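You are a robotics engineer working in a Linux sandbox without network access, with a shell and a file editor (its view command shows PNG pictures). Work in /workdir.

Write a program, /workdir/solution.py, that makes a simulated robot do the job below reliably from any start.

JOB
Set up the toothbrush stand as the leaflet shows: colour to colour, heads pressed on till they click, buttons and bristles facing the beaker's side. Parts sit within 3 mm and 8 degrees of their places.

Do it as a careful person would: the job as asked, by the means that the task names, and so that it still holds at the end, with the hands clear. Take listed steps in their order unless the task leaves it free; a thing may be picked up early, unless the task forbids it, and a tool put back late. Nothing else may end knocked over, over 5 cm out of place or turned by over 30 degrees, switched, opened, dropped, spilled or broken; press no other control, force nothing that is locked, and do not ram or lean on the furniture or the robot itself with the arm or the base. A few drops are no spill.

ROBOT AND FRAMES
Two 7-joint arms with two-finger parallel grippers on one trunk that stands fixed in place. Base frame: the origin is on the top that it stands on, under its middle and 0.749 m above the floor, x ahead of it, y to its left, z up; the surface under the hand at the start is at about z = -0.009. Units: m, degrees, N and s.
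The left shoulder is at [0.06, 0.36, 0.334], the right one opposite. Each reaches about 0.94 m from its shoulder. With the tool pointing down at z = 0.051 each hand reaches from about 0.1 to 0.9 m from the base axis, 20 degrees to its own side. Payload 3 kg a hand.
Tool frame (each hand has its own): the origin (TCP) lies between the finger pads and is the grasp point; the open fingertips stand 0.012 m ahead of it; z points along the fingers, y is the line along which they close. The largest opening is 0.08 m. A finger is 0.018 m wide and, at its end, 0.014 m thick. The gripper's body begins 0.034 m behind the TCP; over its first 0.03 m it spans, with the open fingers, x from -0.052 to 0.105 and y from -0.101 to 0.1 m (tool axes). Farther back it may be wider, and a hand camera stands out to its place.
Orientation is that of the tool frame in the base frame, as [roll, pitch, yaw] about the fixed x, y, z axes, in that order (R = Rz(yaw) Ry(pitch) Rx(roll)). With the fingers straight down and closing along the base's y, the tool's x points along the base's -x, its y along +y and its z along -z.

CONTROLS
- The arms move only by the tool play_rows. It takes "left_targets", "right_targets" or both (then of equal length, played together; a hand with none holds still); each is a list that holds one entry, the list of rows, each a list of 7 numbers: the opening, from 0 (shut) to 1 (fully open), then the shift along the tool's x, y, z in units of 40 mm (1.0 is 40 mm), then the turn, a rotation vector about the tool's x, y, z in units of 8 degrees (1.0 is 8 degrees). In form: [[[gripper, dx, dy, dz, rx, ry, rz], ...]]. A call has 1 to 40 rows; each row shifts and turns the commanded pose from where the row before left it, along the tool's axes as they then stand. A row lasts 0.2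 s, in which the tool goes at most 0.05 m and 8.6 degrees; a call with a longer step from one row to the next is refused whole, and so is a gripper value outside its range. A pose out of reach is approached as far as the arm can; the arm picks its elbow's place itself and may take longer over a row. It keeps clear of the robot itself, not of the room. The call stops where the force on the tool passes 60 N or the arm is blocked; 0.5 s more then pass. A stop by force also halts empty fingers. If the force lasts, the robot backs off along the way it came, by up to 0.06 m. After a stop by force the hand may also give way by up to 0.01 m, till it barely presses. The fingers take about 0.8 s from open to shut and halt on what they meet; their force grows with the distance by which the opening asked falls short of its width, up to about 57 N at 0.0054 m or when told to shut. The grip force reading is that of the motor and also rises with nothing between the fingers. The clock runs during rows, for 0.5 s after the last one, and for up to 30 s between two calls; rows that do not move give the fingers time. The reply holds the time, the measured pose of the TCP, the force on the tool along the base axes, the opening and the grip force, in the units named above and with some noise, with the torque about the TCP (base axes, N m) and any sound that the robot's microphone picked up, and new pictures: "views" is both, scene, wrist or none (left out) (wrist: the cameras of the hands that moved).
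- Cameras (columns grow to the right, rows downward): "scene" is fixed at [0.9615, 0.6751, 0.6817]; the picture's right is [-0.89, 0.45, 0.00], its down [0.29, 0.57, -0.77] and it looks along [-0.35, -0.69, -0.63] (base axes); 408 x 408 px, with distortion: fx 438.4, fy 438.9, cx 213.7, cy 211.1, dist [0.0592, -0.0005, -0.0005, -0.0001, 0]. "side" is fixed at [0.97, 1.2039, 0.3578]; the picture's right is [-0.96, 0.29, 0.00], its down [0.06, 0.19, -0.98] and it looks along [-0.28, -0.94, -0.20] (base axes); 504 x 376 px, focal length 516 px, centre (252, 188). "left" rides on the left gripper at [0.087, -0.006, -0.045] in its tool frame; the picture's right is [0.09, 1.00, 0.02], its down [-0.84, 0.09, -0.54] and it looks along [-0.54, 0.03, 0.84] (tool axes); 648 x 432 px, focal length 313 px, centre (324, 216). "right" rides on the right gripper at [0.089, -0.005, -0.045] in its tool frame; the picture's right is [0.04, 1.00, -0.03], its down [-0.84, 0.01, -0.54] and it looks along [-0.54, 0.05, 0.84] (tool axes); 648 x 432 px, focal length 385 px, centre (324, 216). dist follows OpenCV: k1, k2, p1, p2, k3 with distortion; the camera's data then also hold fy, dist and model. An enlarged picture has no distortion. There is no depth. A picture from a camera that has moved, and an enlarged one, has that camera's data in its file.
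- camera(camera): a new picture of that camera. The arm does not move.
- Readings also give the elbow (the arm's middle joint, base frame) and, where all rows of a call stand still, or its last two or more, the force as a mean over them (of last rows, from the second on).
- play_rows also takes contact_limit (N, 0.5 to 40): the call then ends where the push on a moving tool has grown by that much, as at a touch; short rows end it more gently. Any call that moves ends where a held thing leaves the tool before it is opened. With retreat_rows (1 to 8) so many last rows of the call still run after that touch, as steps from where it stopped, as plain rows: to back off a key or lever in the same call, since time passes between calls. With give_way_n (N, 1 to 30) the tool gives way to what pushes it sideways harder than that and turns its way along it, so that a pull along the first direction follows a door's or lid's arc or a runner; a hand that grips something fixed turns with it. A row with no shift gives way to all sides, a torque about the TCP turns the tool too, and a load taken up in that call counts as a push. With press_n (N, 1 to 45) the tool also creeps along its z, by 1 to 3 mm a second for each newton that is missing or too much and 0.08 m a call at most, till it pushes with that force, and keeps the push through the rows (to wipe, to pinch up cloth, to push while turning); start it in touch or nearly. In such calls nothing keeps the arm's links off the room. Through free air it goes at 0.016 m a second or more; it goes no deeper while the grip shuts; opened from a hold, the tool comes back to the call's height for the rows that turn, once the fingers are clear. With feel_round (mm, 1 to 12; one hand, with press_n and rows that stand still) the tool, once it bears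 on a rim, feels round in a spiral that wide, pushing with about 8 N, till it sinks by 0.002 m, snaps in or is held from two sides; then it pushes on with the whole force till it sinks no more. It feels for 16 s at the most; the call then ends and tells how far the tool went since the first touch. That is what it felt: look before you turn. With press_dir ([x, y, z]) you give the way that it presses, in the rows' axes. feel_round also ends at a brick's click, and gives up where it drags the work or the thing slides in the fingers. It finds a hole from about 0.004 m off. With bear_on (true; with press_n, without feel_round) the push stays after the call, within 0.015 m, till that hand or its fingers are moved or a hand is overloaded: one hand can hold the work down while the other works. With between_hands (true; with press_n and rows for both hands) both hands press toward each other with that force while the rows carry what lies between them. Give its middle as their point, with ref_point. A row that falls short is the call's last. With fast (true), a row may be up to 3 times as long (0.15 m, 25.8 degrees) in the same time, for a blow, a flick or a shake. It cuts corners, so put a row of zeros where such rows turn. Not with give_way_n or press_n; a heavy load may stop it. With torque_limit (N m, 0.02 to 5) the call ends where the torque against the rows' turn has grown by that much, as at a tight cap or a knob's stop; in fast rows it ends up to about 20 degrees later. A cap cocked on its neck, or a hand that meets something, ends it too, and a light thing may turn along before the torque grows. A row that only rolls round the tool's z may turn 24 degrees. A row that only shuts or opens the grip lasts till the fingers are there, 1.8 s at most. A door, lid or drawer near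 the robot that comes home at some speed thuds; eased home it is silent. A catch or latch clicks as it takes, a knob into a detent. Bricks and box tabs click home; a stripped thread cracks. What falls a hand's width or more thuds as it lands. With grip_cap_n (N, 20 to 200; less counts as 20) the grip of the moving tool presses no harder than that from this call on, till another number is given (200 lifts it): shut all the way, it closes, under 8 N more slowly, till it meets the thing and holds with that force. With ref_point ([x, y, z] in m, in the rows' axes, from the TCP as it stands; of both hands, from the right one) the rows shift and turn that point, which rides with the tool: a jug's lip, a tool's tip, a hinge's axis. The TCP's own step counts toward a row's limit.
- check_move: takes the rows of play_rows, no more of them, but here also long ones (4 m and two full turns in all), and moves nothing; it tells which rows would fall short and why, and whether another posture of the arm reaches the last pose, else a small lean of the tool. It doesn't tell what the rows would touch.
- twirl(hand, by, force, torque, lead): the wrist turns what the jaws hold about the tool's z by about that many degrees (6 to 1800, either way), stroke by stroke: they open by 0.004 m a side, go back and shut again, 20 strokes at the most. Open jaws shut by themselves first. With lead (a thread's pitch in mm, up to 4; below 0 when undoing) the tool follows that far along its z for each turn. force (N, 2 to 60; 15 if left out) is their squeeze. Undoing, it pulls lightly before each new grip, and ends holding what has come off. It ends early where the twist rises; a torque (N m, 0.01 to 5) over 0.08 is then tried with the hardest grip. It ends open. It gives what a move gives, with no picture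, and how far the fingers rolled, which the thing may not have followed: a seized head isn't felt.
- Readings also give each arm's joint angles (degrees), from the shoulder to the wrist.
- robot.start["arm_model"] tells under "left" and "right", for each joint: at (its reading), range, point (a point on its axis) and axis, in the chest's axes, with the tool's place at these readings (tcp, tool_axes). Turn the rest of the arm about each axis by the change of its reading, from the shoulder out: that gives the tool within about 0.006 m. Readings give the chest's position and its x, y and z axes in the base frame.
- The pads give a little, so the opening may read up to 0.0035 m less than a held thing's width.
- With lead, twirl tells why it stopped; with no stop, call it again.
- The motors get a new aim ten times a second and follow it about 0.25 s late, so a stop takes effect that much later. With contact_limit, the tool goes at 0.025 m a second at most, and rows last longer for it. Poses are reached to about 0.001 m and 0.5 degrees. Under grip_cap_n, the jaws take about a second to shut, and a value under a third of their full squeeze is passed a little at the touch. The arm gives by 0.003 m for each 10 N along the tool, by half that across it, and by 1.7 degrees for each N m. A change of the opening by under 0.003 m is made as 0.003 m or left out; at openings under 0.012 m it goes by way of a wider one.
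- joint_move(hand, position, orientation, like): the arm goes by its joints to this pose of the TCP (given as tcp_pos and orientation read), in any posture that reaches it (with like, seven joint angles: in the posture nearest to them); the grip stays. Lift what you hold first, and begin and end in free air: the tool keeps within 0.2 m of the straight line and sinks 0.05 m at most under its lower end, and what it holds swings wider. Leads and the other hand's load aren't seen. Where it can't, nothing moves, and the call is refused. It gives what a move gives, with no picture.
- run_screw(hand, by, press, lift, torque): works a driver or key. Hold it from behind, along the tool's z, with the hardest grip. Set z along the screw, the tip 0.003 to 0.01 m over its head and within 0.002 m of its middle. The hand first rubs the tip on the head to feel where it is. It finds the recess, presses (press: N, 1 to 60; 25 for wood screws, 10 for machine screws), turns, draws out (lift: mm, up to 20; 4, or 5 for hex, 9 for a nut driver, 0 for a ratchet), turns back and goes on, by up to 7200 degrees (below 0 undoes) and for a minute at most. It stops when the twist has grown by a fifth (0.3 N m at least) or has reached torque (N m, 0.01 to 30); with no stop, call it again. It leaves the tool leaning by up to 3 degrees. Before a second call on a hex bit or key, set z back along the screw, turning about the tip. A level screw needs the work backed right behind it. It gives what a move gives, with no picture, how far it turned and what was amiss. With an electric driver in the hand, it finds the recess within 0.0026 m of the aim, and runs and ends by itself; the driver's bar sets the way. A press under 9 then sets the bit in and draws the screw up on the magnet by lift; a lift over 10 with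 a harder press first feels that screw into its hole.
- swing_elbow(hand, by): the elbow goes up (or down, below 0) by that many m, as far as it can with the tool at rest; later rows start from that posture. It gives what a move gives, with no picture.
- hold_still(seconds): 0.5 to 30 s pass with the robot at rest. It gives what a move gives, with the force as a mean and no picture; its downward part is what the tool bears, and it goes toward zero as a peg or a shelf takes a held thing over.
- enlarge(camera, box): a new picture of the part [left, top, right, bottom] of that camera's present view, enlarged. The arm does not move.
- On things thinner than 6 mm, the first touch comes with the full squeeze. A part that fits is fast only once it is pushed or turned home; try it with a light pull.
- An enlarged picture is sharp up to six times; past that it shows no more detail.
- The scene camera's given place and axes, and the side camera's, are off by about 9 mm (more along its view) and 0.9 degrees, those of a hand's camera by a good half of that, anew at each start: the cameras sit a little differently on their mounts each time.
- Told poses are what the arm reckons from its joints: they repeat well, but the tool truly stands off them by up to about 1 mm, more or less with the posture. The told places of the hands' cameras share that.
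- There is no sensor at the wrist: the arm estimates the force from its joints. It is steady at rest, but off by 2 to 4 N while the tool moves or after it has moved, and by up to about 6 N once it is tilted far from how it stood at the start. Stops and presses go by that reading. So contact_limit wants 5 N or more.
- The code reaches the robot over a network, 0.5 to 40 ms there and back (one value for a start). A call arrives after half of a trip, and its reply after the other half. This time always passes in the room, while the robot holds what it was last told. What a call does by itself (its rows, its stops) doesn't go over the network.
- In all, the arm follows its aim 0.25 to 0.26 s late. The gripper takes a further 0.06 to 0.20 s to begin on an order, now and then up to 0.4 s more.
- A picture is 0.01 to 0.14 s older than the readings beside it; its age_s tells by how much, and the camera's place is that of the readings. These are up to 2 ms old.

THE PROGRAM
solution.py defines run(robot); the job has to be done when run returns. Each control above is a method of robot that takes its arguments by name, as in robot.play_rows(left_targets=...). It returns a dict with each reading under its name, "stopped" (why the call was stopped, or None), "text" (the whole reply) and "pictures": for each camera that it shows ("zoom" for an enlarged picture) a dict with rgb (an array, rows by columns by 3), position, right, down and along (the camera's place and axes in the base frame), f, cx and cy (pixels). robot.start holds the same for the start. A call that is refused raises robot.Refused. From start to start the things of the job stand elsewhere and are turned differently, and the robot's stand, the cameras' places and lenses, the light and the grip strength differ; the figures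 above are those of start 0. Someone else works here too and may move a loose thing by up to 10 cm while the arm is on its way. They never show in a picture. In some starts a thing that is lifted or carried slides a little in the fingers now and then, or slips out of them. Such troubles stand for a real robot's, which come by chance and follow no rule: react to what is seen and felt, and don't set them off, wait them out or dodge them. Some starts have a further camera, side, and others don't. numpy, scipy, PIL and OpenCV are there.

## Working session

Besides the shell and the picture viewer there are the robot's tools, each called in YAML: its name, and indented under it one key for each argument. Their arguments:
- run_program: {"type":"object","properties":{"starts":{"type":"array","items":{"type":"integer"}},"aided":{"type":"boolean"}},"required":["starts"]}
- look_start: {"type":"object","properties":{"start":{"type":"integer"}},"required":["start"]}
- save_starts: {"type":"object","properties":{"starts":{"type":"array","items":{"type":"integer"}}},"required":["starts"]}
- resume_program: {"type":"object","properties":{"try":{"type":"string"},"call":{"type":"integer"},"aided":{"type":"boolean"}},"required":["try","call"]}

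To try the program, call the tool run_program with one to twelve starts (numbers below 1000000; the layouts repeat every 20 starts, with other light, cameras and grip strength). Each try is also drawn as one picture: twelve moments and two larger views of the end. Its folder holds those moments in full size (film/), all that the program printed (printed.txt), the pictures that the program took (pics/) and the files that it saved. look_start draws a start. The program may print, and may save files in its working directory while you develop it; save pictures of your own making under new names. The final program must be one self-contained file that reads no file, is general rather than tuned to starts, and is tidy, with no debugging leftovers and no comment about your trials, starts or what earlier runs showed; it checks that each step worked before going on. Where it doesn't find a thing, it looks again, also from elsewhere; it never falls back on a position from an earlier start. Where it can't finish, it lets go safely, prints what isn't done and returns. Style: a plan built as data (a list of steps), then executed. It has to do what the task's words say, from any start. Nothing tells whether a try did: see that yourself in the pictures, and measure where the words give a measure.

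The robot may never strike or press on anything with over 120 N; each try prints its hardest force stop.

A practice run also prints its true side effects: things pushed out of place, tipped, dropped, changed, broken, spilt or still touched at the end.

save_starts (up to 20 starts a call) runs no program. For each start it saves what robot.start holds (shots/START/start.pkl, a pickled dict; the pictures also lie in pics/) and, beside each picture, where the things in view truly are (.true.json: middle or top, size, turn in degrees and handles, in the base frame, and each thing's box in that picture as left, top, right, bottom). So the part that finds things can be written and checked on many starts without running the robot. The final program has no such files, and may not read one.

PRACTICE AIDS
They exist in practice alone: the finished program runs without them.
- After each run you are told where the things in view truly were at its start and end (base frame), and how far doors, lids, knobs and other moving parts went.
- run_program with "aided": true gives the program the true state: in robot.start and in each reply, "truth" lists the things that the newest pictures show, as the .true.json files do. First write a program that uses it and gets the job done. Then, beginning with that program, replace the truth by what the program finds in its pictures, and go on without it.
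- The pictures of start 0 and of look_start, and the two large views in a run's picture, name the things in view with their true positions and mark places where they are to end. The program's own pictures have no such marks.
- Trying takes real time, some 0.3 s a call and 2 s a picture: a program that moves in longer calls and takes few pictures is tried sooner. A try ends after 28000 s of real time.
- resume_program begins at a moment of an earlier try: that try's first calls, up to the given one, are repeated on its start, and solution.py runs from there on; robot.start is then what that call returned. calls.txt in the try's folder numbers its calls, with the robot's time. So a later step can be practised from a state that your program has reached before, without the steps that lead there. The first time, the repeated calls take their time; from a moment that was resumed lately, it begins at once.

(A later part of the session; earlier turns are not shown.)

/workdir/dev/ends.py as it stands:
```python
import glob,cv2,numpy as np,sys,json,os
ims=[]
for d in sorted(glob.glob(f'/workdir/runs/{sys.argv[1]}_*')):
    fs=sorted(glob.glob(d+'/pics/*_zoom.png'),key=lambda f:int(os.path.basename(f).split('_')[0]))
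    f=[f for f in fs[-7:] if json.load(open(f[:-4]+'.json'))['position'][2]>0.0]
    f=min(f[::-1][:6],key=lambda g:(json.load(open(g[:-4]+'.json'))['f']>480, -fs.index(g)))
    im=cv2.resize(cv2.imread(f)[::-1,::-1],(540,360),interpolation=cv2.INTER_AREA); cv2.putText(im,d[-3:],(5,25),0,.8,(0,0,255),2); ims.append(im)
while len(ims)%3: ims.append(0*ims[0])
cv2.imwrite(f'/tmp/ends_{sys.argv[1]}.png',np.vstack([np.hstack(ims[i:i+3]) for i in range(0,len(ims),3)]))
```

run_program:
  starts: [7300,7301,7303,7304,7306,7307]

```text
start 7300: the program ran to its end; ended at 661 s after 468 calls; force stops 0; side effects: none; picture: runs/074_start7300/film.png
truly, at the start (base frame, m): toothbrush stand middle [0.537, -0.004, 0.006], turned 92.0 degrees; toothbrush handle middle [0.537, -0.341, 0.074], turned -21.0 degrees; marker ring middle [0.622, 0.266, 0.0], turned 173.0 degrees; toothbrush handle middle [0.545, -0.243, 0.074], turned -22.0 degrees; marker ring middle [0.701, 0.29, -0.004], turned -178.0 degrees; toothbrush handle middle [0.48, -0.233, 0.074], turned 146.0 degrees; marker ring middle [0.661, 0.319, 0.0], turned -179.0 degrees; toothbrush handle middle [0.482, -0.283, 0.074], turned -124.0 degrees; marker ring middle [0.594, 0.403, -0.004], turned -95.0 degrees; rinsing beaker middle [0.635, -0.293, 0.035], turned 137.0 degrees; travel toothpaste middle [0.477, 0.279, 0.062], turned 25.0 degrees; brush head middle [0.533, 0.21, 0.033], turned 98.0 degrees; brush head middle [0.565, 0.231, 0.033], turned 114.0 degrees; brush head middle [0.567, 0.283, 0.033], turned 62.0 degrees; brush head middle [0.557, 0.321, 0.033], turned 101.0 degrees; brush head tray middle [0.555, 0.262, -0.001], turned 87.0 degrees
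truly, at the end (base frame, m): toothbrush stand middle [0.538, -0.004, 0.006], turned 92.0 degrees; toothbrush handle middle [0.498, -0.098, 0.078], turned 92.0 degrees; marker ring middle [0.498, -0.098, 0.131], turned 164.0 degrees; toothbrush handle middle [0.495, -0.036, 0.078], turned 92.0 degrees; marker ring middle [0.495, -0.036, 0.131], turned 137.0 degrees; toothbrush handle middle [0.493, 0.025, 0.078], turned 92.0 degrees; marker ring middle [0.493, 0.025, 0.131], turned 155.0 degrees; toothbrush handle middle [0.49, 0.088, 0.078], turned 92.0 degrees; marker ring middle [0.491, 0.088, 0.131], turned -136.0 degrees; rinsing beaker middle [0.573, -0.063, 0.049], turned 157.0 degrees; travel toothpaste middle [0.567, 0.06, 0.07], turned -88.0 degrees; brush head middle [0.497, -0.036, 0.173], turned 93.0 degrees; brush head middle [0.499, -0.098, 0.173], turned 93.0 degrees; brush head middle [0.495, 0.025, 0.173], turned 93.0 degrees; brush head middle [0.492, 0.088, 0.173], turned 93.0 degrees
The toothbrush stand is set up.

start 7301: the program ran to its end; ended at 625 s after 444 calls; force stops 0; side effects: none; picture: runs/074_start7301/film.png
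truly, at the start (base frame, m): toothbrush stand middle [0.518, -0.068, 0.009], turned 87.0 degrees; toothbrush handle middle [0.498, -0.315, 0.074], turned -157.0 degrees; marker ring middle [0.704, 0.097, -0.001], turned -83.0 degrees; toothbrush handle middle [0.549, -0.43, 0.074], turned 137.0 degrees; marker ring middle [0.563, 0.159, 0.003], turned 21.0 degrees; toothbrush handle middle [0.465, -0.453, 0.074], turned -15.0 degrees; marker ring middle [0.468, 0.282, 0.003], turned -127.0 degrees; toothbrush handle middle [0.451, -0.31, 0.074], turned 161.0 degrees; marker ring middle [0.592, 0.197, 0.003], turned -165.0 degrees; rinsing beaker middle [0.617, -0.322, 0.037], turned 80.0 degrees; travel toothpaste middle [0.436, 0.156, 0.062], turned -34.0 degrees; brush head middle [0.505, 0.089, 0.034], turned 31.0 degrees; brush head middle [0.514, 0.163, 0.034], turned 119.0 degrees; brush head middle [0.544, 0.193, 0.034], turned 50.0 degrees; brush head middle [0.51, 0.268, 0.034], turned 109.0 degrees; brush head tray middle [0.528, 0.184, 0.002], turned 87.0 degrees
truly, at the end (base frame, m): toothbrush stand middle [0.518, -0.068, 0.009], turned 87.0 degrees; toothbrush handle middle [0.473, -0.156, 0.078], turned 88.0 degrees; marker ring middle [0.473, -0.156, 0.129], turned -113.0 degrees; toothbrush handle middle [0.475, -0.097, 0.078], turned 87.0 degrees; marker ring middle [0.475, -0.097, 0.129], turned 33.0 degrees; toothbrush handle middle [0.478, -0.037, 0.078], turned 87.0 degrees; marker ring middle [0.479, -0.037, 0.129], turned 144.0 degrees; toothbrush handle middle [0.482, 0.023, 0.078], turned 87.0 degrees; marker ring middle [0.482, 0.023, 0.129], turned 176.0 degrees; rinsing beaker middle [0.547, -0.129, 0.05], turned -180.0 degrees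; travel toothpaste middle [0.552, -0.011, 0.071], turned -92.0 degrees; brush head middle [0.483, 0.022, 0.169], turned 87.0 degrees; brush head middle [0.48, -0.037, 0.169], turned 87.0 degrees; brush head middle [0.474, -0.156, 0.169], turned 87.0 degrees; brush head middle [0.477, -0.097, 0.169], turned 87.0 degrees
The toothbrush stand is set up.

start 7303: the program ran to its end; ended at 655 s after 481 calls; force stops 0; side effects: none; picture: runs/074_start7303/film.png
truly, at the start (base frame, m): toothbrush stand middle [0.517, -0.116, 0.005], turned 120.0 degrees; toothbrush handle middle [0.564, -0.448, 0.069], turned 144.0 degrees; marker ring middle [0.45, 0.299, -0.004], turned 51.0 degrees; toothbrush handle middle [0.531, -0.353, 0.069], turned 150.0 degrees; marker ring middle [0.417, 0.246, 0.0], turned 40.0 degrees; toothbrush handle middle [0.496, -0.461, 0.069], turned 143.0 degrees; marker ring middle [0.578, 0.304, -0.004], turned -89.0 degrees; toothbrush handle middle [0.475, -0.347, 0.069], turned 44.0 degrees; marker ring middle [0.648, 0.175, 0.0], turned -43.0 degrees; rinsing beaker middle [0.643, -0.359, 0.033], turned -151.0 degrees; travel toothpaste middle [0.568, 0.096, 0.058], turned 27.0 degrees; brush head middle [0.516, 0.097, 0.031], turned 80.0 degrees; brush head middle [0.496, 0.118, 0.031], turned 136.0 degrees; brush head middle [0.495, 0.17, 0.031], turned 76.0 degrees; brush head middle [0.507, 0.225, 0.031], turned 67.0 degrees; handle tray middle [0.557, -0.419, -0.003], turned 96.0 degrees
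truly, at the end (base frame, m): toothbrush stand middle [0.517, -0.116, 0.005], turned 120.0 degrees; toothbrush handle middle [0.526, -0.211, 0.074], turned 120.0 degrees; marker ring middle [0.526, -0.212, 0.123], turned 13.0 degrees; toothbrush handle middle [0.496, -0.162, 0.074], turned 120.0 degrees; marker ring middle [0.496, -0.161, 0.123], turned 10.0 degrees; toothbrush handle middle [0.467, -0.11, 0.074], turned 120.0 degrees; marker ring middle [0.467, -0.11, 0.123], turned -134.0 degrees; toothbrush handle middle [0.437, -0.06, 0.074], turned 120.0 degrees; marker ring middle [0.437, -0.06, 0.123], turned -74.0 degrees; rinsing beaker middle [0.573, -0.151, 0.045], turned -74.0 degrees; travel toothpaste middle [0.514, -0.05, 0.066], turned 120.0 degrees; brush head middle [0.439, -0.059, 0.163], turned 120.0 degrees; brush head middle [0.468, -0.11, 0.163], turned 119.0 degrees; brush head middle [0.527, -0.211, 0.163], turned 120.0 degrees; brush head middle [0.498, -0.161, 0.163], turned 119.0 degrees
The toothbrush stand is set up.

start 7304: the program ran to its end; ended at 669 s after 473 calls; force stops 0; side effects: none; picture: runs/074_start7304/film.png
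truly, at the start (base frame, m): toothbrush stand middle [0.41, -0.018, 0.012], turned 91.0 degrees; toothbrush handle middle [0.367, -0.261, 0.078], turned -98.0 degrees; marker ring middle [0.611, 0.388, 0.002], turned 124.0 degrees; toothbrush handle middle [0.443, -0.241, 0.078], turned -74.0 degrees; marker ring middle [0.622, 0.29, 0.002], turned 7.0 degrees; toothbrush handle middle [0.435, -0.38, 0.078], turned -155.0 degrees; marker ring middle [0.382, 0.21, 0.006], turned -136.0 degrees; toothbrush handle middle [0.377, -0.354, 0.078], turned -46.0 degrees; marker ring middle [0.411, 0.294, 0.006], turned -122.0 degrees; rinsing beaker middle [0.488, -0.317, 0.041], turned -140.0 degrees; travel toothpaste middle [0.387, 0.392, 0.062], turned -78.0 degrees; brush head middle [0.466, 0.182, 0.038], turned 94.0 degrees; brush head middle [0.481, 0.229, 0.038], turned 139.0 degrees; brush head middle [0.471, 0.281, 0.038], turned 70.0 degrees; brush head middle [0.475, 0.335, 0.038], turned 163.0 degrees; brush head tray middle [0.478, 0.244, 0.006], turned 91.0 degrees
truly, at the end (base frame, m): toothbrush stand middle [0.41, -0.018, 0.012], turned 91.0 degrees; toothbrush handle middle [0.37, -0.108, 0.083], turned 90.0 degrees; marker ring middle [0.369, -0.108, 0.134], turned 67.0 degrees; toothbrush handle middle [0.368, -0.049, 0.083], turned 91.0 degrees; marker ring middle [0.368, -0.048, 0.134], turned -35.0 degrees; toothbrush handle middle [0.369, 0.012, 0.083], turned 91.0 degrees; marker ring middle [0.368, 0.012, 0.134], turned -167.0 degrees; toothbrush handle middle [0.367, 0.072, 0.083], turned 91.0 degrees; marker ring middle [0.367, 0.072, 0.134], turned -154.0 degrees; rinsing beaker middle [0.443, -0.077, 0.053], turned -112.0 degrees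; travel toothpaste middle [0.441, 0.042, 0.075], turned -89.0 degrees; brush head middle [0.371, -0.108, 0.175], turned 90.0 degrees; brush head middle [0.37, -0.049, 0.175], turned 90.0 degrees; brush head middle [0.37, 0.012, 0.175], turned 91.0 degrees; brush head middle [0.369, 0.072, 0.175], turned 91.0 degrees
The toothbrush stand is set up.

start 7306: the program ran to its end; ended at 627 s after 457 calls; force stops 0; side effects: none; picture: runs/074_start7306/film.png
truly, at the start (base frame, m): toothbrush stand middle [0.511, -0.038, 0.005], turned 88.0 degrees; toothbrush handle middle [0.527, -0.311, 0.071], turned 101.0 degrees; marker ring middle [0.516, 0.245, -0.001], turned 1.0 degrees; toothbrush handle middle [0.5, -0.393, 0.071], turned 6.0 degrees; marker ring middle [0.621, 0.332, -0.005], turned -146.0 degrees; toothbrush handle middle [0.455, -0.272, 0.071], turned -139.0 degrees; marker ring middle [0.713, 0.274, -0.005], turned -104.0 degrees; toothbrush handle middle [0.425, -0.382, 0.071], turned -148.0 degrees; marker ring middle [0.454, 0.188, -0.001], turned 97.0 degrees; rinsing beaker middle [0.596, -0.408, 0.033], turned -174.0 degrees; travel toothpaste middle [0.458, 0.351, 0.055], turned 101.0 degrees; brush head middle [0.544, 0.142, 0.03], turned 101.0 degrees; brush head middle [0.541, 0.191, 0.03], turned 114.0 degrees; brush head middle [0.574, 0.21, 0.03], turned 64.0 degrees; brush head middle [0.57, 0.262, 0.03], turned 108.0 degrees; handle tray middle [0.532, -0.338, -0.004], turned 87.0 degrees
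truly, at the end (base frame, m): toothbrush stand middle [0.514, -0.037, 0.005], turned 88.0 degrees; toothbrush handle middle [0.47, -0.127, 0.075], turned 89.0 degrees; marker ring middle [0.47, -0.126, 0.126], turned -20.0 degrees; toothbrush handle middle [0.472, -0.067, 0.075], turned 88.0 degrees; marker ring middle [0.472, -0.067, 0.126], turned -180.0 degrees; toothbrush handle middle [0.474, -0.006, 0.075], turned 88.0 degrees; marker ring middle [0.474, -0.006, 0.126], turned -132.0 degrees; toothbrush handle middle [0.474, 0.054, 0.075], turned 89.0 degrees; marker ring middle [0.473, 0.055, 0.126], turned 77.0 degrees; rinsing beaker middle [0.543, -0.099, 0.046], turned -129.0 degrees; travel toothpaste middle [0.546, 0.022, 0.067], turned 87.0 degrees; brush head middle [0.472, -0.127, 0.167], turned 88.0 degrees; brush head middle [0.473, -0.067, 0.167], turned 88.0 degrees; brush head middle [0.475, 0.054, 0.167], turned 89.0 degrees; brush head middle [0.475, -0.007, 0.167], turned 88.0 degrees
The toothbrush stand is set up.

start 7307: the program ran to its end; ended at 647 s after 456 calls; force stops 0; side effects: none; picture: runs/074_start7307/film.png
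truly, at the start (base frame, m): toothbrush stand middle [0.513, -0.072, 0.006], turned 80.0 degrees; toothbrush handle middle [0.464, -0.304, 0.069], turned 96.0 degrees; marker ring middle [0.482, 0.179, 0.001], turned 144.0 degrees; toothbrush handle middle [0.526, -0.412, 0.069], turned 71.0 degrees; marker ring middle [0.425, 0.241, 0.001], turned 130.0 degrees; toothbrush handle middle [0.534, -0.31, 0.069], turned 111.0 degrees; marker ring middle [0.518, 0.349, -0.004], turned -16.0 degrees; toothbrush handle middle [0.456, -0.407, 0.069], turned 81.0 degrees; marker ring middle [0.726, 0.332, -0.004], turned -140.0 degrees; rinsing beaker middle [0.592, -0.299, 0.037], turned -4.0 degrees; travel toothpaste middle [0.568, 0.152, 0.058], turned -57.0 degrees; brush head middle [0.511, 0.134, 0.031], turned 41.0 degrees; brush head middle [0.525, 0.189, 0.031], turned 92.0 degrees; brush head middle [0.514, 0.243, 0.031], turned 65.0 degrees; brush head middle [0.557, 0.249, 0.031], turned 91.0 degrees; brush head tray middle [0.528, 0.205, 0.0], turned 65.0 degrees
truly, at the end (base frame, m): toothbrush stand middle [0.513, -0.072, 0.006], turned 80.0 degrees; toothbrush handle middle [0.459, -0.15, 0.073], turned 80.0 degrees; marker ring middle [0.46, -0.15, 0.122], turned 91.0 degrees; toothbrush handle middle [0.469, -0.094, 0.073], turned 79.0 degrees; marker ring middle [0.468, -0.094, 0.122], turned 107.0 degrees; toothbrush handle middle [0.478, -0.037, 0.073], turned 81.0 degrees; marker ring middle [0.479, -0.037, 0.122], turned -65.0 degrees; toothbrush handle middle [0.488, 0.019, 0.073], turned 80.0 degrees; marker ring middle [0.488, 0.02, 0.122], turned -176.0 degrees; rinsing beaker middle [0.532, -0.133, 0.045], turned 102.0 degrees; travel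 toothpaste middle [0.552, -0.021, 0.065], turned -99.0 degrees; brush head middle [0.49, 0.019, 0.161], turned 79.0 degrees; brush head middle [0.48, -0.037, 0.161], turned 80.0 degrees; brush head middle [0.461, -0.151, 0.161], turned 82.0 degrees; brush head middle [0.47, -0.094, 0.161], turned 80.0 degrees
The toothbrush stand is set up.
```

```bash
cd /workdir && cmp solution.py dev/final_072.py && echo same && python3 dev/ends.py 074 && ls /tmp/ends_074.png
```

```text
same
/tmp/ends_074.png
```

View /tmp/ends_074.png

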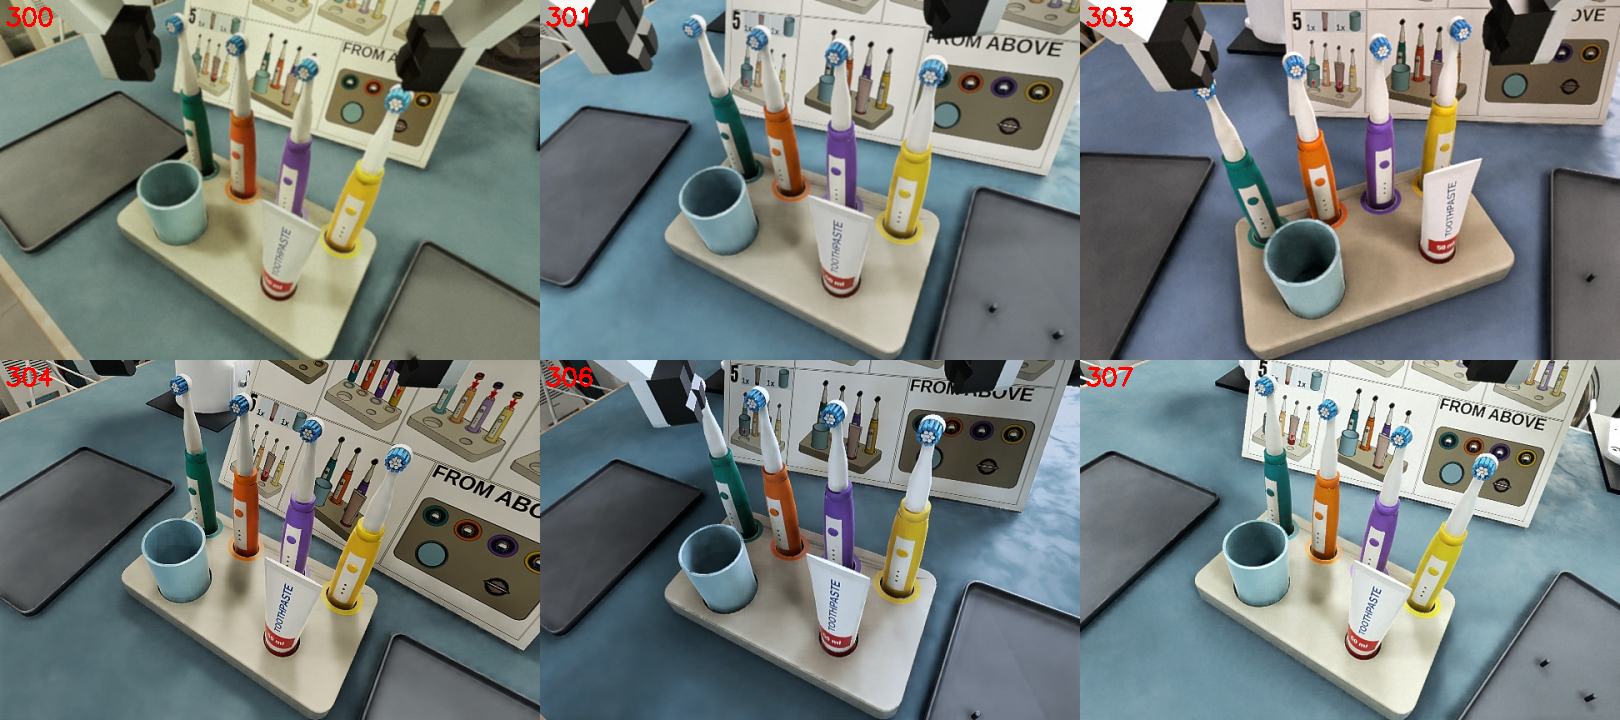

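run_program:
  starts: [7309,7318,7312,7313,7315,7302]

```text
start 7309: the program ran to its end; ended at 782 s after 585 calls; force stops 0; side effects: none; picture: runs/075_start7309/film.png
truly, at the start (base frame, m): toothbrush stand middle [0.532, 0.09, 0.012], turned 101.0 degrees; toothbrush handle middle [0.59, -0.158, 0.073], turned 48.0 degrees; marker ring middle [0.549, 0.316, 0.007], turned 159.0 degrees; toothbrush handle middle [0.497, -0.282, 0.073], turned -105.0 degrees; marker ring middle [0.58, 0.293, 0.007], turned -28.0 degrees; toothbrush handle middle [0.574, -0.291, 0.073], turned -80.0 degrees; marker ring middle [0.379, 0.346, 0.007], turned -141.0 degrees; toothbrush handle middle [0.53, -0.188, 0.073], turned 99.0 degrees; marker ring middle [0.504, 0.497, 0.003], turned -29.0 degrees; rinsing beaker middle [0.662, -0.243, 0.038], turned 60.0 degrees; travel toothpaste middle [0.592, 0.507, 0.058], turned 138.0 degrees; brush head middle [0.506, 0.283, 0.036], turned 134.0 degrees; brush head middle [0.492, 0.316, 0.036], turned 132.0 degrees; brush head middle [0.465, 0.363, 0.036], turned 130.0 degrees; brush head middle [0.437, 0.406, 0.036], turned 71.0 degrees; handle tray middle [0.602, -0.233, 0.004], turned 83.0 degrees
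truly, at the end (base frame, m): toothbrush stand middle [0.533, 0.09, 0.012], turned 101.0 degrees; toothbrush handle middle [0.512, 0.001, 0.077], turned 101.0 degrees; marker ring middle [0.512, 0.001, 0.123], turned 149.0 degrees; toothbrush handle middle [0.501, 0.055, 0.077], turned 101.0 degrees; marker ring middle [0.501, 0.055, 0.123], turned -77.0 degrees; toothbrush handle middle [0.49, 0.11, 0.077], turned 101.0 degrees; marker ring middle [0.489, 0.11, 0.123], turned -180.0 degrees; toothbrush handle middle [0.479, 0.164, 0.077], turned 99.0 degrees; marker ring middle [0.48, 0.164, 0.123], turned -64.0 degrees; rinsing beaker middle [0.572, 0.041, 0.05], turned 96.0 degrees; travel toothpaste middle [0.55, 0.15, 0.069], turned 102.0 degrees; brush head middle [0.491, 0.11, 0.161], turned 98.0 degrees; brush head middle [0.502, 0.055, 0.161], turned 100.0 degrees; brush head middle [0.514, 0.002, 0.161], turned 101.0 degrees; brush head middle [0.481, 0.164, 0.161], turned 101.0 degrees; hand towel middle [0.414, -0.823, 0.407], its own corners [[0.39, -0.657, 0.265], [0.424, -0.981, 0.265], [0.442, -0.988, 0.267], [0.402, -0.669, 0.266]], 9% lying open
Setback (1x): the right arm stopped in row 4 (right hand): the held thing left the tool; the commanded pose is now the measured one.
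Setback (1x): the right arm stopped in row 6 (right hand): the held thing left the tool; the commanded pose is now the measured one.
The toothbrush stand is set up.

start 7318: the program ran to its end; ended at 620 s after 460 calls; force stops 0; side effects: none; picture: runs/075_start7318/film.png
truly, at the start (base frame, m): toothbrush stand middle [0.521, 0.044, 0.004], turned 62.0 degrees; toothbrush handle middle [0.513, -0.224, 0.066], turned 101.0 degrees; marker ring middle [0.35, 0.267, -0.001], turned -133.0 degrees; toothbrush handle middle [0.47, -0.314, 0.066], turned -26.0 degrees; marker ring middle [0.541, 0.222, -0.001], turned -41.0 degrees; toothbrush handle middle [0.438, -0.239, 0.066], turned -99.0 degrees; marker ring middle [0.447, 0.458, -0.005], turned 101.0 degrees; toothbrush handle middle [0.526, -0.299, 0.066], turned -159.0 degrees; marker ring middle [0.405, 0.273, -0.001], turned -167.0 degrees; rinsing beaker middle [0.613, -0.261, 0.031], turned 171.0 degrees; travel toothpaste middle [0.58, 0.454, 0.051], turned -26.0 degrees; brush head middle [0.459, 0.215, 0.029], turned 73.0 degrees; brush head middle [0.457, 0.258, 0.029], turned 117.0 degrees; brush head middle [0.447, 0.328, 0.029], turned 68.0 degrees; brush head middle [0.455, 0.382, 0.029], turned 98.0 degrees; brush head tray middle [0.467, 0.309, -0.001], turned 82.0 degrees
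truly, at the end (base frame, m): toothbrush stand middle [0.521, 0.044, 0.004], turned 62.0 degrees; toothbrush handle middle [0.446, -0.012, 0.07], turned 62.0 degrees; marker ring middle [0.446, -0.012, 0.119], turned -160.0 degrees; toothbrush handle middle [0.473, 0.038, 0.07], turned 63.0 degrees; marker ring middle [0.473, 0.038, 0.119], turned -71.0 degrees; toothbrush handle middle [0.499, 0.088, 0.07], turned 64.0 degrees; marker ring middle [0.499, 0.088, 0.119], turned 54.0 degrees; toothbrush handle middle [0.526, 0.139, 0.07], turned 62.0 degrees; marker ring middle [0.526, 0.139, 0.119], turned 177.0 degrees; rinsing beaker middle [0.521, -0.02, 0.043], turned -132.0 degrees; travel toothpaste middle [0.573, 0.081, 0.063], turned -118.0 degrees; brush head middle [0.474, 0.037, 0.158], turned 62.0 degrees; brush head middle [0.448, -0.013, 0.158], turned 62.0 degrees; brush head middle [0.5, 0.087, 0.158], turned 62.0 degrees; brush head middle [0.527, 0.138, 0.158], turned 62.0 degrees
The toothbrush stand is set up.

start 7312: the program ran to its end; ended at 822 s after 621 calls; force stops 0; side effects: none; picture: runs/075_start7312/film.png
truly, at the start (base frame, m): toothbrush stand middle [0.476, 0.005, 0.012], turned 97.0 degrees; toothbrush handle middle [0.479, -0.363, 0.074], turned 150.0 degrees; marker ring middle [0.447, 0.225, 0.007], turned 85.0 degrees; toothbrush handle middle [0.447, -0.234, 0.074], turned -96.0 degrees; marker ring middle [0.39, 0.415, 0.003], turned 136.0 degrees; toothbrush handle middle [0.518, -0.349, 0.074], turned 59.0 degrees; marker ring middle [0.467, 0.319, 0.007], turned 43.0 degrees; toothbrush handle middle [0.527, -0.259, 0.074], turned -55.0 degrees; marker ring middle [0.483, 0.379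, 0.007], turned 74.0 degrees; rinsing beaker middle [0.624, -0.322, 0.039], turned 99.0 degrees; travel toothpaste middle [0.516, 0.313, 0.013], turned 26.0 degrees; brush head middle [0.505, 0.222, 0.037], turned 104.0 degrees; brush head middle [0.502, 0.261, 0.037], turned 144.0 degrees; brush head middle [0.492, 0.305, 0.037], turned 104.0 degrees; brush head middle [0.44, 0.336, 0.037], turned 110.0 degrees; handle tray middle [0.548, -0.29, 0.004], turned 98.0 degrees
truly, at the end (base frame, m): toothbrush stand middle [0.476, 0.005, 0.012], turned 97.0 degrees; toothbrush handle middle [0.448, -0.084, 0.078], turned 99.0 degrees; marker ring middle [0.448, -0.084, 0.126], turned 50.0 degrees; toothbrush handle middle [0.441, -0.028, 0.078], turned 98.0 degrees; marker ring middle [0.441, -0.028, 0.126], turned 85.0 degrees; toothbrush handle middle [0.434, 0.028, 0.078], turned 98.0 degrees; marker ring middle [0.434, 0.028, 0.126], turned 64.0 degrees; toothbrush handle middle [0.427, 0.083, 0.078], turned 97.0 degrees; marker ring middle [0.427, 0.084, 0.126], turned -9.0 degrees; rinsing beaker middle [0.512, -0.047, 0.051], turned 177.0 degrees; travel toothpaste middle [0.498, 0.064, 0.071], turned -83.0 degrees; brush head middle [0.436, 0.028, 0.164], turned 97.0 degrees; brush head middle [0.442, -0.028, 0.164], turned 96.0 degrees; brush head middle [0.449, -0.084, 0.164], turned 98.0 degrees; brush head middle [0.429, 0.084, 0.164], turned 97.0 degrees
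Setback (1x): the beaker is not where it was.
The toothbrush stand is set up.

start 7313: the program ran to its end; ended at 1125 s after 765 calls; force stops 0; side effects: none; picture: runs/075_start7313/film.png
truly, at the start (base frame, m): toothbrush stand middle [0.471, 0.031, 0.01], turned 103.0 degrees; toothbrush handle middle [0.532, -0.158, 0.075], turned 60.0 degrees; marker ring middle [0.507, 0.299, 0.004], turned -46.0 degrees; toothbrush handle middle [0.429, -0.278, 0.075], turned -93.0 degrees; marker ring middle [0.566, 0.418, 0.005], turned 10.0 degrees; toothbrush handle middle [0.465, -0.173, 0.075], turned -155.0 degrees; marker ring middle [0.542, 0.376, 0.004], turned 70.0 degrees; toothbrush handle middle [0.542, -0.263, 0.075], turned -129.0 degrees; marker ring middle [0.405, 0.445, 0.0], turned -38.0 degrees; rinsing beaker middle [0.612, -0.282, 0.038], turned 113.0 degrees; travel toothpaste middle [0.465, 0.451, 0.059], turned 7.0 degrees; brush head middle [0.463, 0.24, 0.035], turned 87.0 degrees; brush head middle [0.445, 0.275, 0.035], turned 141.0 degrees; brush head middle [0.477, 0.312, 0.035], turned 73.0 degrees; brush head middle [0.446, 0.353, 0.035], turned 157.0 degrees; brush head tray middle [0.458, 0.298, 0.003], turned 100.0 degrees
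truly, at the end (base frame, m): toothbrush stand middle [0.472, 0.032, 0.01], turned 103.0 degrees; toothbrush handle middle [0.453, -0.064, 0.079], turned 104.0 degrees; marker ring middle [0.453, -0.064, 0.129], turned -121.0 degrees; toothbrush handle middle [0.439, -0.007, 0.079], turned 103.0 degrees; marker ring middle [0.439, -0.007, 0.129], turned -132.0 degrees; toothbrush handle middle [0.426, 0.051, 0.079], turned 103.0 degrees; marker ring middle [0.427, 0.05, 0.129], turned 39.0 degrees; toothbrush handle middle [0.413, 0.108, 0.079], turned 103.0 degrees; marker ring middle [0.413, 0.108, 0.129], turned -160.0 degrees; rinsing beaker middle [0.516, -0.018, 0.05], turned 140.0 degrees; travel toothpaste middle [0.49, 0.096, 0.071], turned -77.0 degrees; brush head middle [0.414, 0.109, 0.169], turned 103.0 degrees; brush head middle [0.428, 0.051, 0.169], turned 103.0 degrees; brush head middle [0.454, -0.063, 0.169], turned 103.0 degrees; brush head middle [0.44, -0.007, 0.169], turned 103.0 degrees
truly, parts that move: pink gift box right wall top turns from 90 (shut) to 0 (open) degrees: 0 at the start, 0 to 0 on the way, 0 at the end
The toothbrush stand is set up.

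start 7315: the program ran to its end; ended at 1266 s after 844 calls; force stops 0; side effects: none; picture: runs/075_start7315/film.png
truly, at the start (base frame, m): toothbrush stand middle [0.444, -0.059, 0.014], turned 92.0 degrees; toothbrush handle middle [0.381, -0.295, 0.08], turned -41.0 degrees; marker ring middle [0.544, 0.357, 0.004], turned 45.0 degrees; toothbrush handle middle [0.458, -0.283, 0.08], turned 33.0 degrees; marker ring middle [0.537, 0.142, 0.008], turned -143.0 degrees; toothbrush handle middle [0.419, -0.407, 0.08], turned 118.0 degrees; marker ring middle [0.669, 0.217, 0.009], turned 113.0 degrees; toothbrush handle middle [0.472, -0.408, 0.08], turned 165.0 degrees; marker ring middle [0.632, 0.23, 0.008], turned -48.0 degrees; rinsing beaker middle [0.551, -0.363, 0.043], turned 153.0 degrees; travel toothpaste middle [0.441, 0.286, 0.068], turned 93.0 degrees; brush head middle [0.478, 0.172, 0.04], turned 40.0 degrees; brush head middle [0.503, 0.199, 0.04], turned 89.0 degrees; brush head middle [0.551, 0.231, 0.04], turned 12.0 degrees; brush head middle [0.54, 0.268, 0.04], turned 43.0 degrees; brush head tray middle [0.525, 0.219, 0.007], turned 69.0 degrees
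truly, at the end (base frame, m): toothbrush stand middle [0.444, -0.059, 0.014], turned 92.0 degrees; toothbrush handle middle [0.406, -0.151, 0.085], turned 92.0 degrees; marker ring middle [0.406, -0.15, 0.136], turned -8.0 degrees; toothbrush handle middle [0.404, -0.09, 0.085], turned 92.0 degrees; marker ring middle [0.404, -0.091, 0.136], turned -174.0 degrees; toothbrush handle middle [0.402, -0.029, 0.085], turned 95.0 degrees; marker ring middle [0.401, -0.029, 0.136], turned 136.0 degrees; toothbrush handle middle [0.399, 0.031, 0.085], turned 91.0 degrees; marker ring middle [0.398, 0.031, 0.136], turned -79.0 degrees; rinsing beaker middle [0.479, -0.118, 0.056], turned -175.0 degrees; travel toothpaste middle [0.474, 0.004, 0.077], turned 92.0 degrees; brush head middle [0.407, -0.151, 0.178], turned 93.0 degrees; brush head middle [0.4, 0.031, 0.178], turned 93.0 degrees; brush head middle [0.406, -0.09, 0.178], turned 93.0 degrees; brush head middle [0.403, -0.029, 0.178], turned 92.0 degrees
Setback (1x): the ring (orange) is not where it was.
The toothbrush stand is set up.

start 7302: the program ran to its end; ended at 650 s after 468 calls; force stops 0; side effects: none; picture: runs/075_start7302/film.png
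truly, at the start (base frame, m): toothbrush stand middle [0.57, 0.012, 0.007], turned 96.0 degrees; toothbrush handle middle [0.617, -0.335, 0.075], turned 8.0 degrees; marker ring middle [0.437, 0.308, 0.0], turned 41.0 degrees; toothbrush handle middle [0.575, -0.252, 0.075], turned 71.0 degrees; marker ring middle [0.647, 0.424, -0.003], turned 84.0 degrees; toothbrush handle middle [0.524, -0.233, 0.075], turned -164.0 degrees; marker ring middle [0.579, 0.261, 0.0], turned -113.0 degrees; toothbrush handle middle [0.528, -0.386, 0.075], turned 161.0 degrees; marker ring middle [0.549, 0.353, 0.0], turned 142.0 degrees; rinsing beaker middle [0.689, -0.241, 0.036], turned -64.0 degrees; travel toothpaste middle [0.435, 0.202, 0.063], turned -146.0 degrees; brush head middle [0.534, 0.212, 0.033], turned 121.0 degrees; brush head middle [0.532, 0.248, 0.033], turned 125.0 degrees; brush head middle [0.502, 0.293, 0.033], turned 85.0 degrees; brush head middle [0.492, 0.335, 0.033], turned 137.0 degrees; brush head tray middle [0.522, 0.265, -0.001], turned 98.0 degrees
truly, at the end (base frame, m): toothbrush stand middle [0.57, 0.012, 0.007], turned 96.0 degrees; toothbrush handle middle [0.537, -0.086, 0.08], turned 95.0 degrees; marker ring middle [0.537, -0.087, 0.133], turned 11.0 degrees; toothbrush handle middle [0.53, -0.025, 0.08], turned 97.0 degrees; marker ring middle [0.53, -0.024, 0.133], turned 24.0 degrees; toothbrush handle middle [0.524, 0.038, 0.08], turned 95.0 degrees; marker ring middle [0.524, 0.038, 0.133], turned -157.0 degrees; toothbrush handle middle [0.516, 0.101, 0.08], turned 95.0 degrees; marker ring middle [0.516, 0.101, 0.133], turned 118.0 degrees; rinsing beaker middle [0.61, -0.047, 0.05], turned -43.0 degrees; travel toothpaste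 middle [0.595, 0.078, 0.072], turned 95.0 degrees; brush head middle [0.526, 0.038, 0.176], turned 96.0 degrees; brush head middle [0.518, 0.101, 0.176], turned 97.0 degrees; brush head middle [0.539, -0.086, 0.176], turned 96.0 degrees; brush head middle [0.532, -0.024, 0.176], turned 96.0 degrees
The toothbrush stand is set up.
```

```bash
cd /workdir && python3 dev/ends.py 075 && cat runs/075_start7309/printed.txt && ls runs/075_start7309 && grep -n -i "left the tool\|thud" runs/075_start7309/calls.txt | head; sed -n 1,5p runs/075_start7309/calls.txt
```

```text
Setback (1x): the right arm stopped in row 4 (right hand): the held thing left the tool; the commanded pose is now the measured one.
Setback (1x): the right arm stopped in row 6 (right hand): the held thing left the tool; the commanded pose is now the measured one.
The toothbrush stand is set up.
calls.txt
film
film.png
pics
printed.txt
solution.py
1 0.0 s check_move
2 2.6 s play_rows
3 2.6 s enlarge
4 2.6 s check_move
5 5.3 s play_rows
```

View /tmp/ends_075.png

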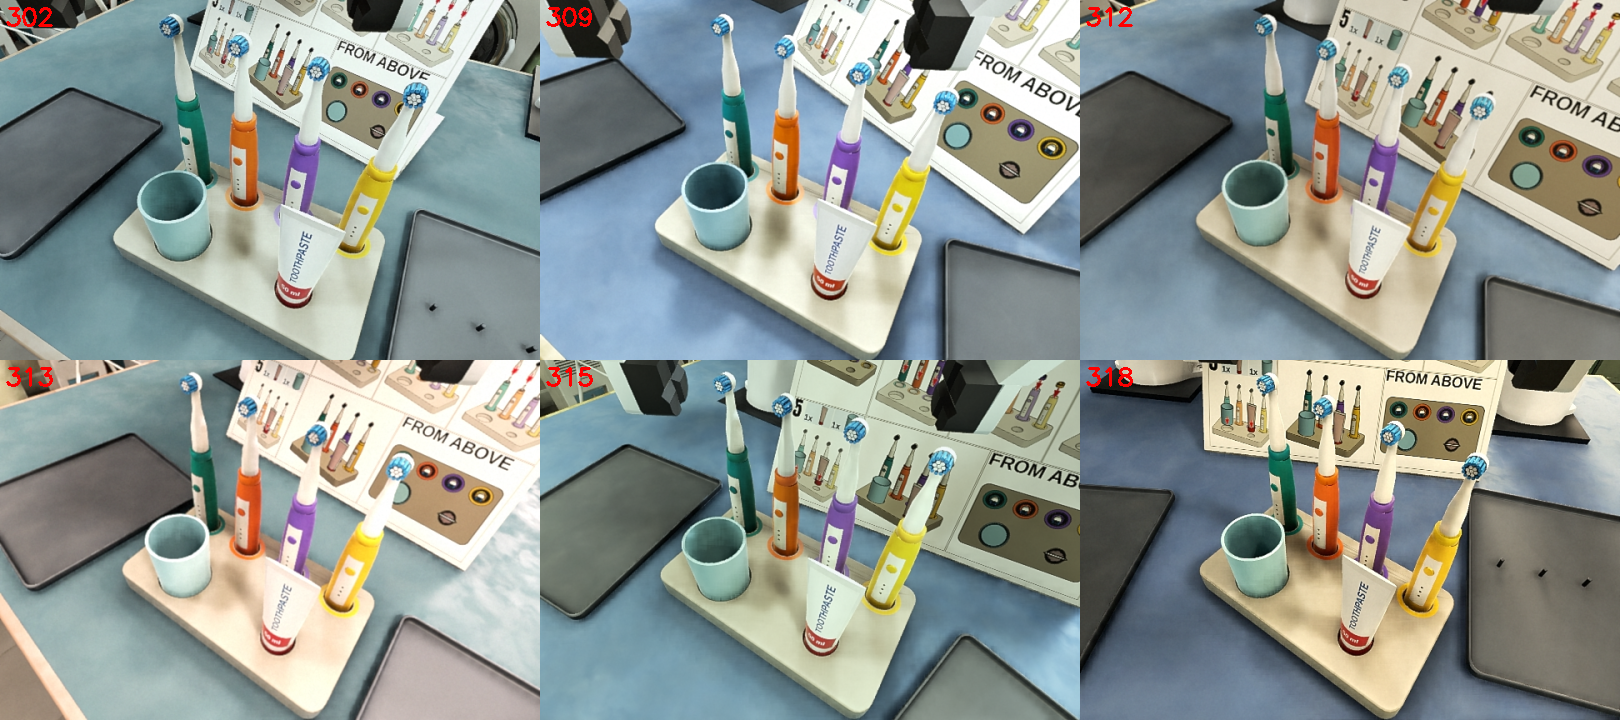

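View /workdir/runs/075_start7309/film.png

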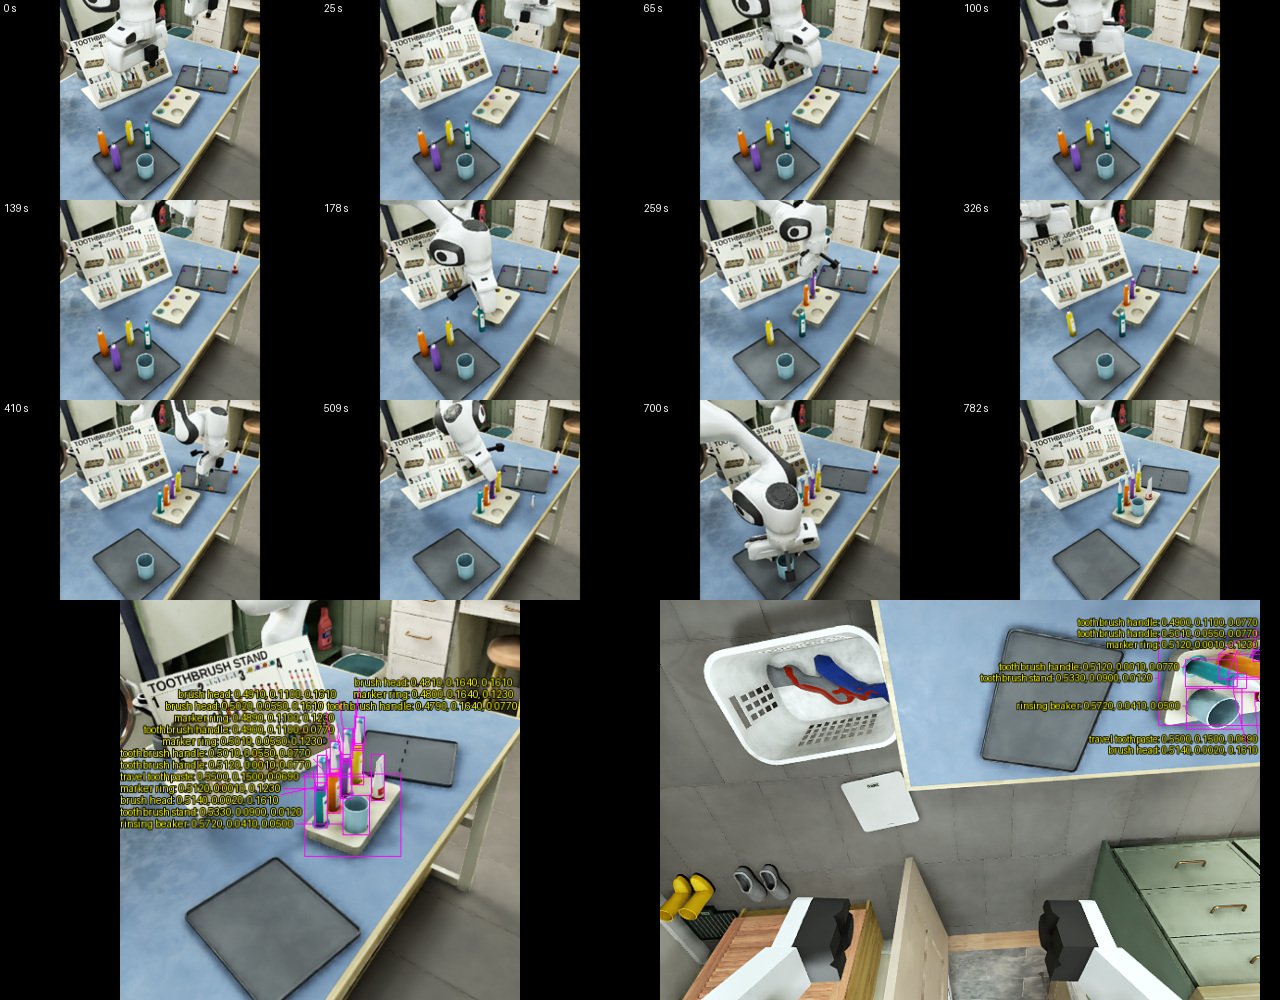

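```bash
cd /workdir && cmp solution.py runs/075_start7309/solution.py && echo "same as tried" && python3 -m py_compile solution.py && echo compiled && grep -n -i -E "truth|open\(|pickle|imwrite|\.save\(|np\.load|debug|TODO|trial" solution.py; grep -n "print(" solution.py; grep -n "^import\|^from" solution.py; tail -60 solution.py
```

```text
same as tried
compiled
1277:HOVER, TRIAL_SHIFT, RAKE_DEPTH = 0.06, 0.014, 0.004
1394:            for aside in (0 * UP, -TRIAL_SHIFT * self.scene.inward(self.scene.middle(part))):
1811:        over, beside = shift(z=0.012) @ levered, shift(*0.012 * UP - TRIAL_SHIFT * inward) @ levered
2180:        print(f"Setback ({count}x): {setback}.")
2182:        print("Not done:", *filter(None, step))
2184:        print("The toothbrush stand is set up.")
2:import copy
3:import itertools
4:from collections import Counter, namedtuple
5:from contextlib import suppress
7:import cv2
8:import numpy as np
9:from scipy.optimize import least_squares
10:from scipy.spatial import cKDTree
11:from scipy.spatial.transform import Rotation
            self.set_down(hand)
            part.lose()

    def done(self, step):
        return self.parts[step.kind, step.colour].seated if step.action == "fit" else step in self.finished

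    def possible(self, step):
        before = step.colour and {"ring": "handle", "head": "ring"}.get(step.kind)
        ready = step is PLAN[0] or self.scene and (not before or self.parts[before, step.colour].seated)
        return ready and self.attempts[step] < ATTEMPTS

    def effort(self, step):
        """How hard a step looks among those for the other colours."""
        part = self.parts.get((step.kind, step.colour))
        if step.action != "fit" or step.kind not in ("handle", "ring") or part.pose is None:
            return 0
        return max(self.planner.holds(part)[0].min(), 1) + self.attempts[step] + 3 * self.scene.caught(part)

    def execute(self, plan):
        """Works through the steps in their order, the easiest colour first; returns those that could not be done."""
        while True:
            open_steps = [step for step in plan if not self.done(step)]
            possible = list(filter(self.possible, open_steps))
            if not possible:
                return open_steps
            step = min((step for step in possible if step[:2] == possible[0][:2]), key=self.effort)
            self.attempted, known = None, self.scene.known() if self.scene else []
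            try:
                getattr(self, step.action)(step, self.attempts[step])
                self.finished.add(step)
                self.attempts[step] += 0.5
            except self.troubles as setback:
                self.setbacks[str(setback)] += 1
                if self.attempted is not None:
                    self.planner.failed.append(self.attempted)
                for hand in self.hands:
                    with suppress(*self.troubles):
                        self.recover(hand)
                with suppress(*self.troubles):
                    self.look_for(*known)
                self.attempts[step] += 1

    def finish(self):
        """Leaves both hands empty and clear of the work."""
        for hand in self.hands:
            for action in (self.recover, self.recover, self.park):
                with suppress(*self.troubles):
                    action(hand)


def run(robot):
    job = Job(robot)
    undone = job.execute(PLAN)
    job.finish()
    for setback, count in job.setbacks.items():
        print(f"Setback ({count}x): {setback}.")
    for step in undone:
        print("Not done:", *filter(None, step))
    if not undone:
        print("The toothbrush stand is set up.")
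```

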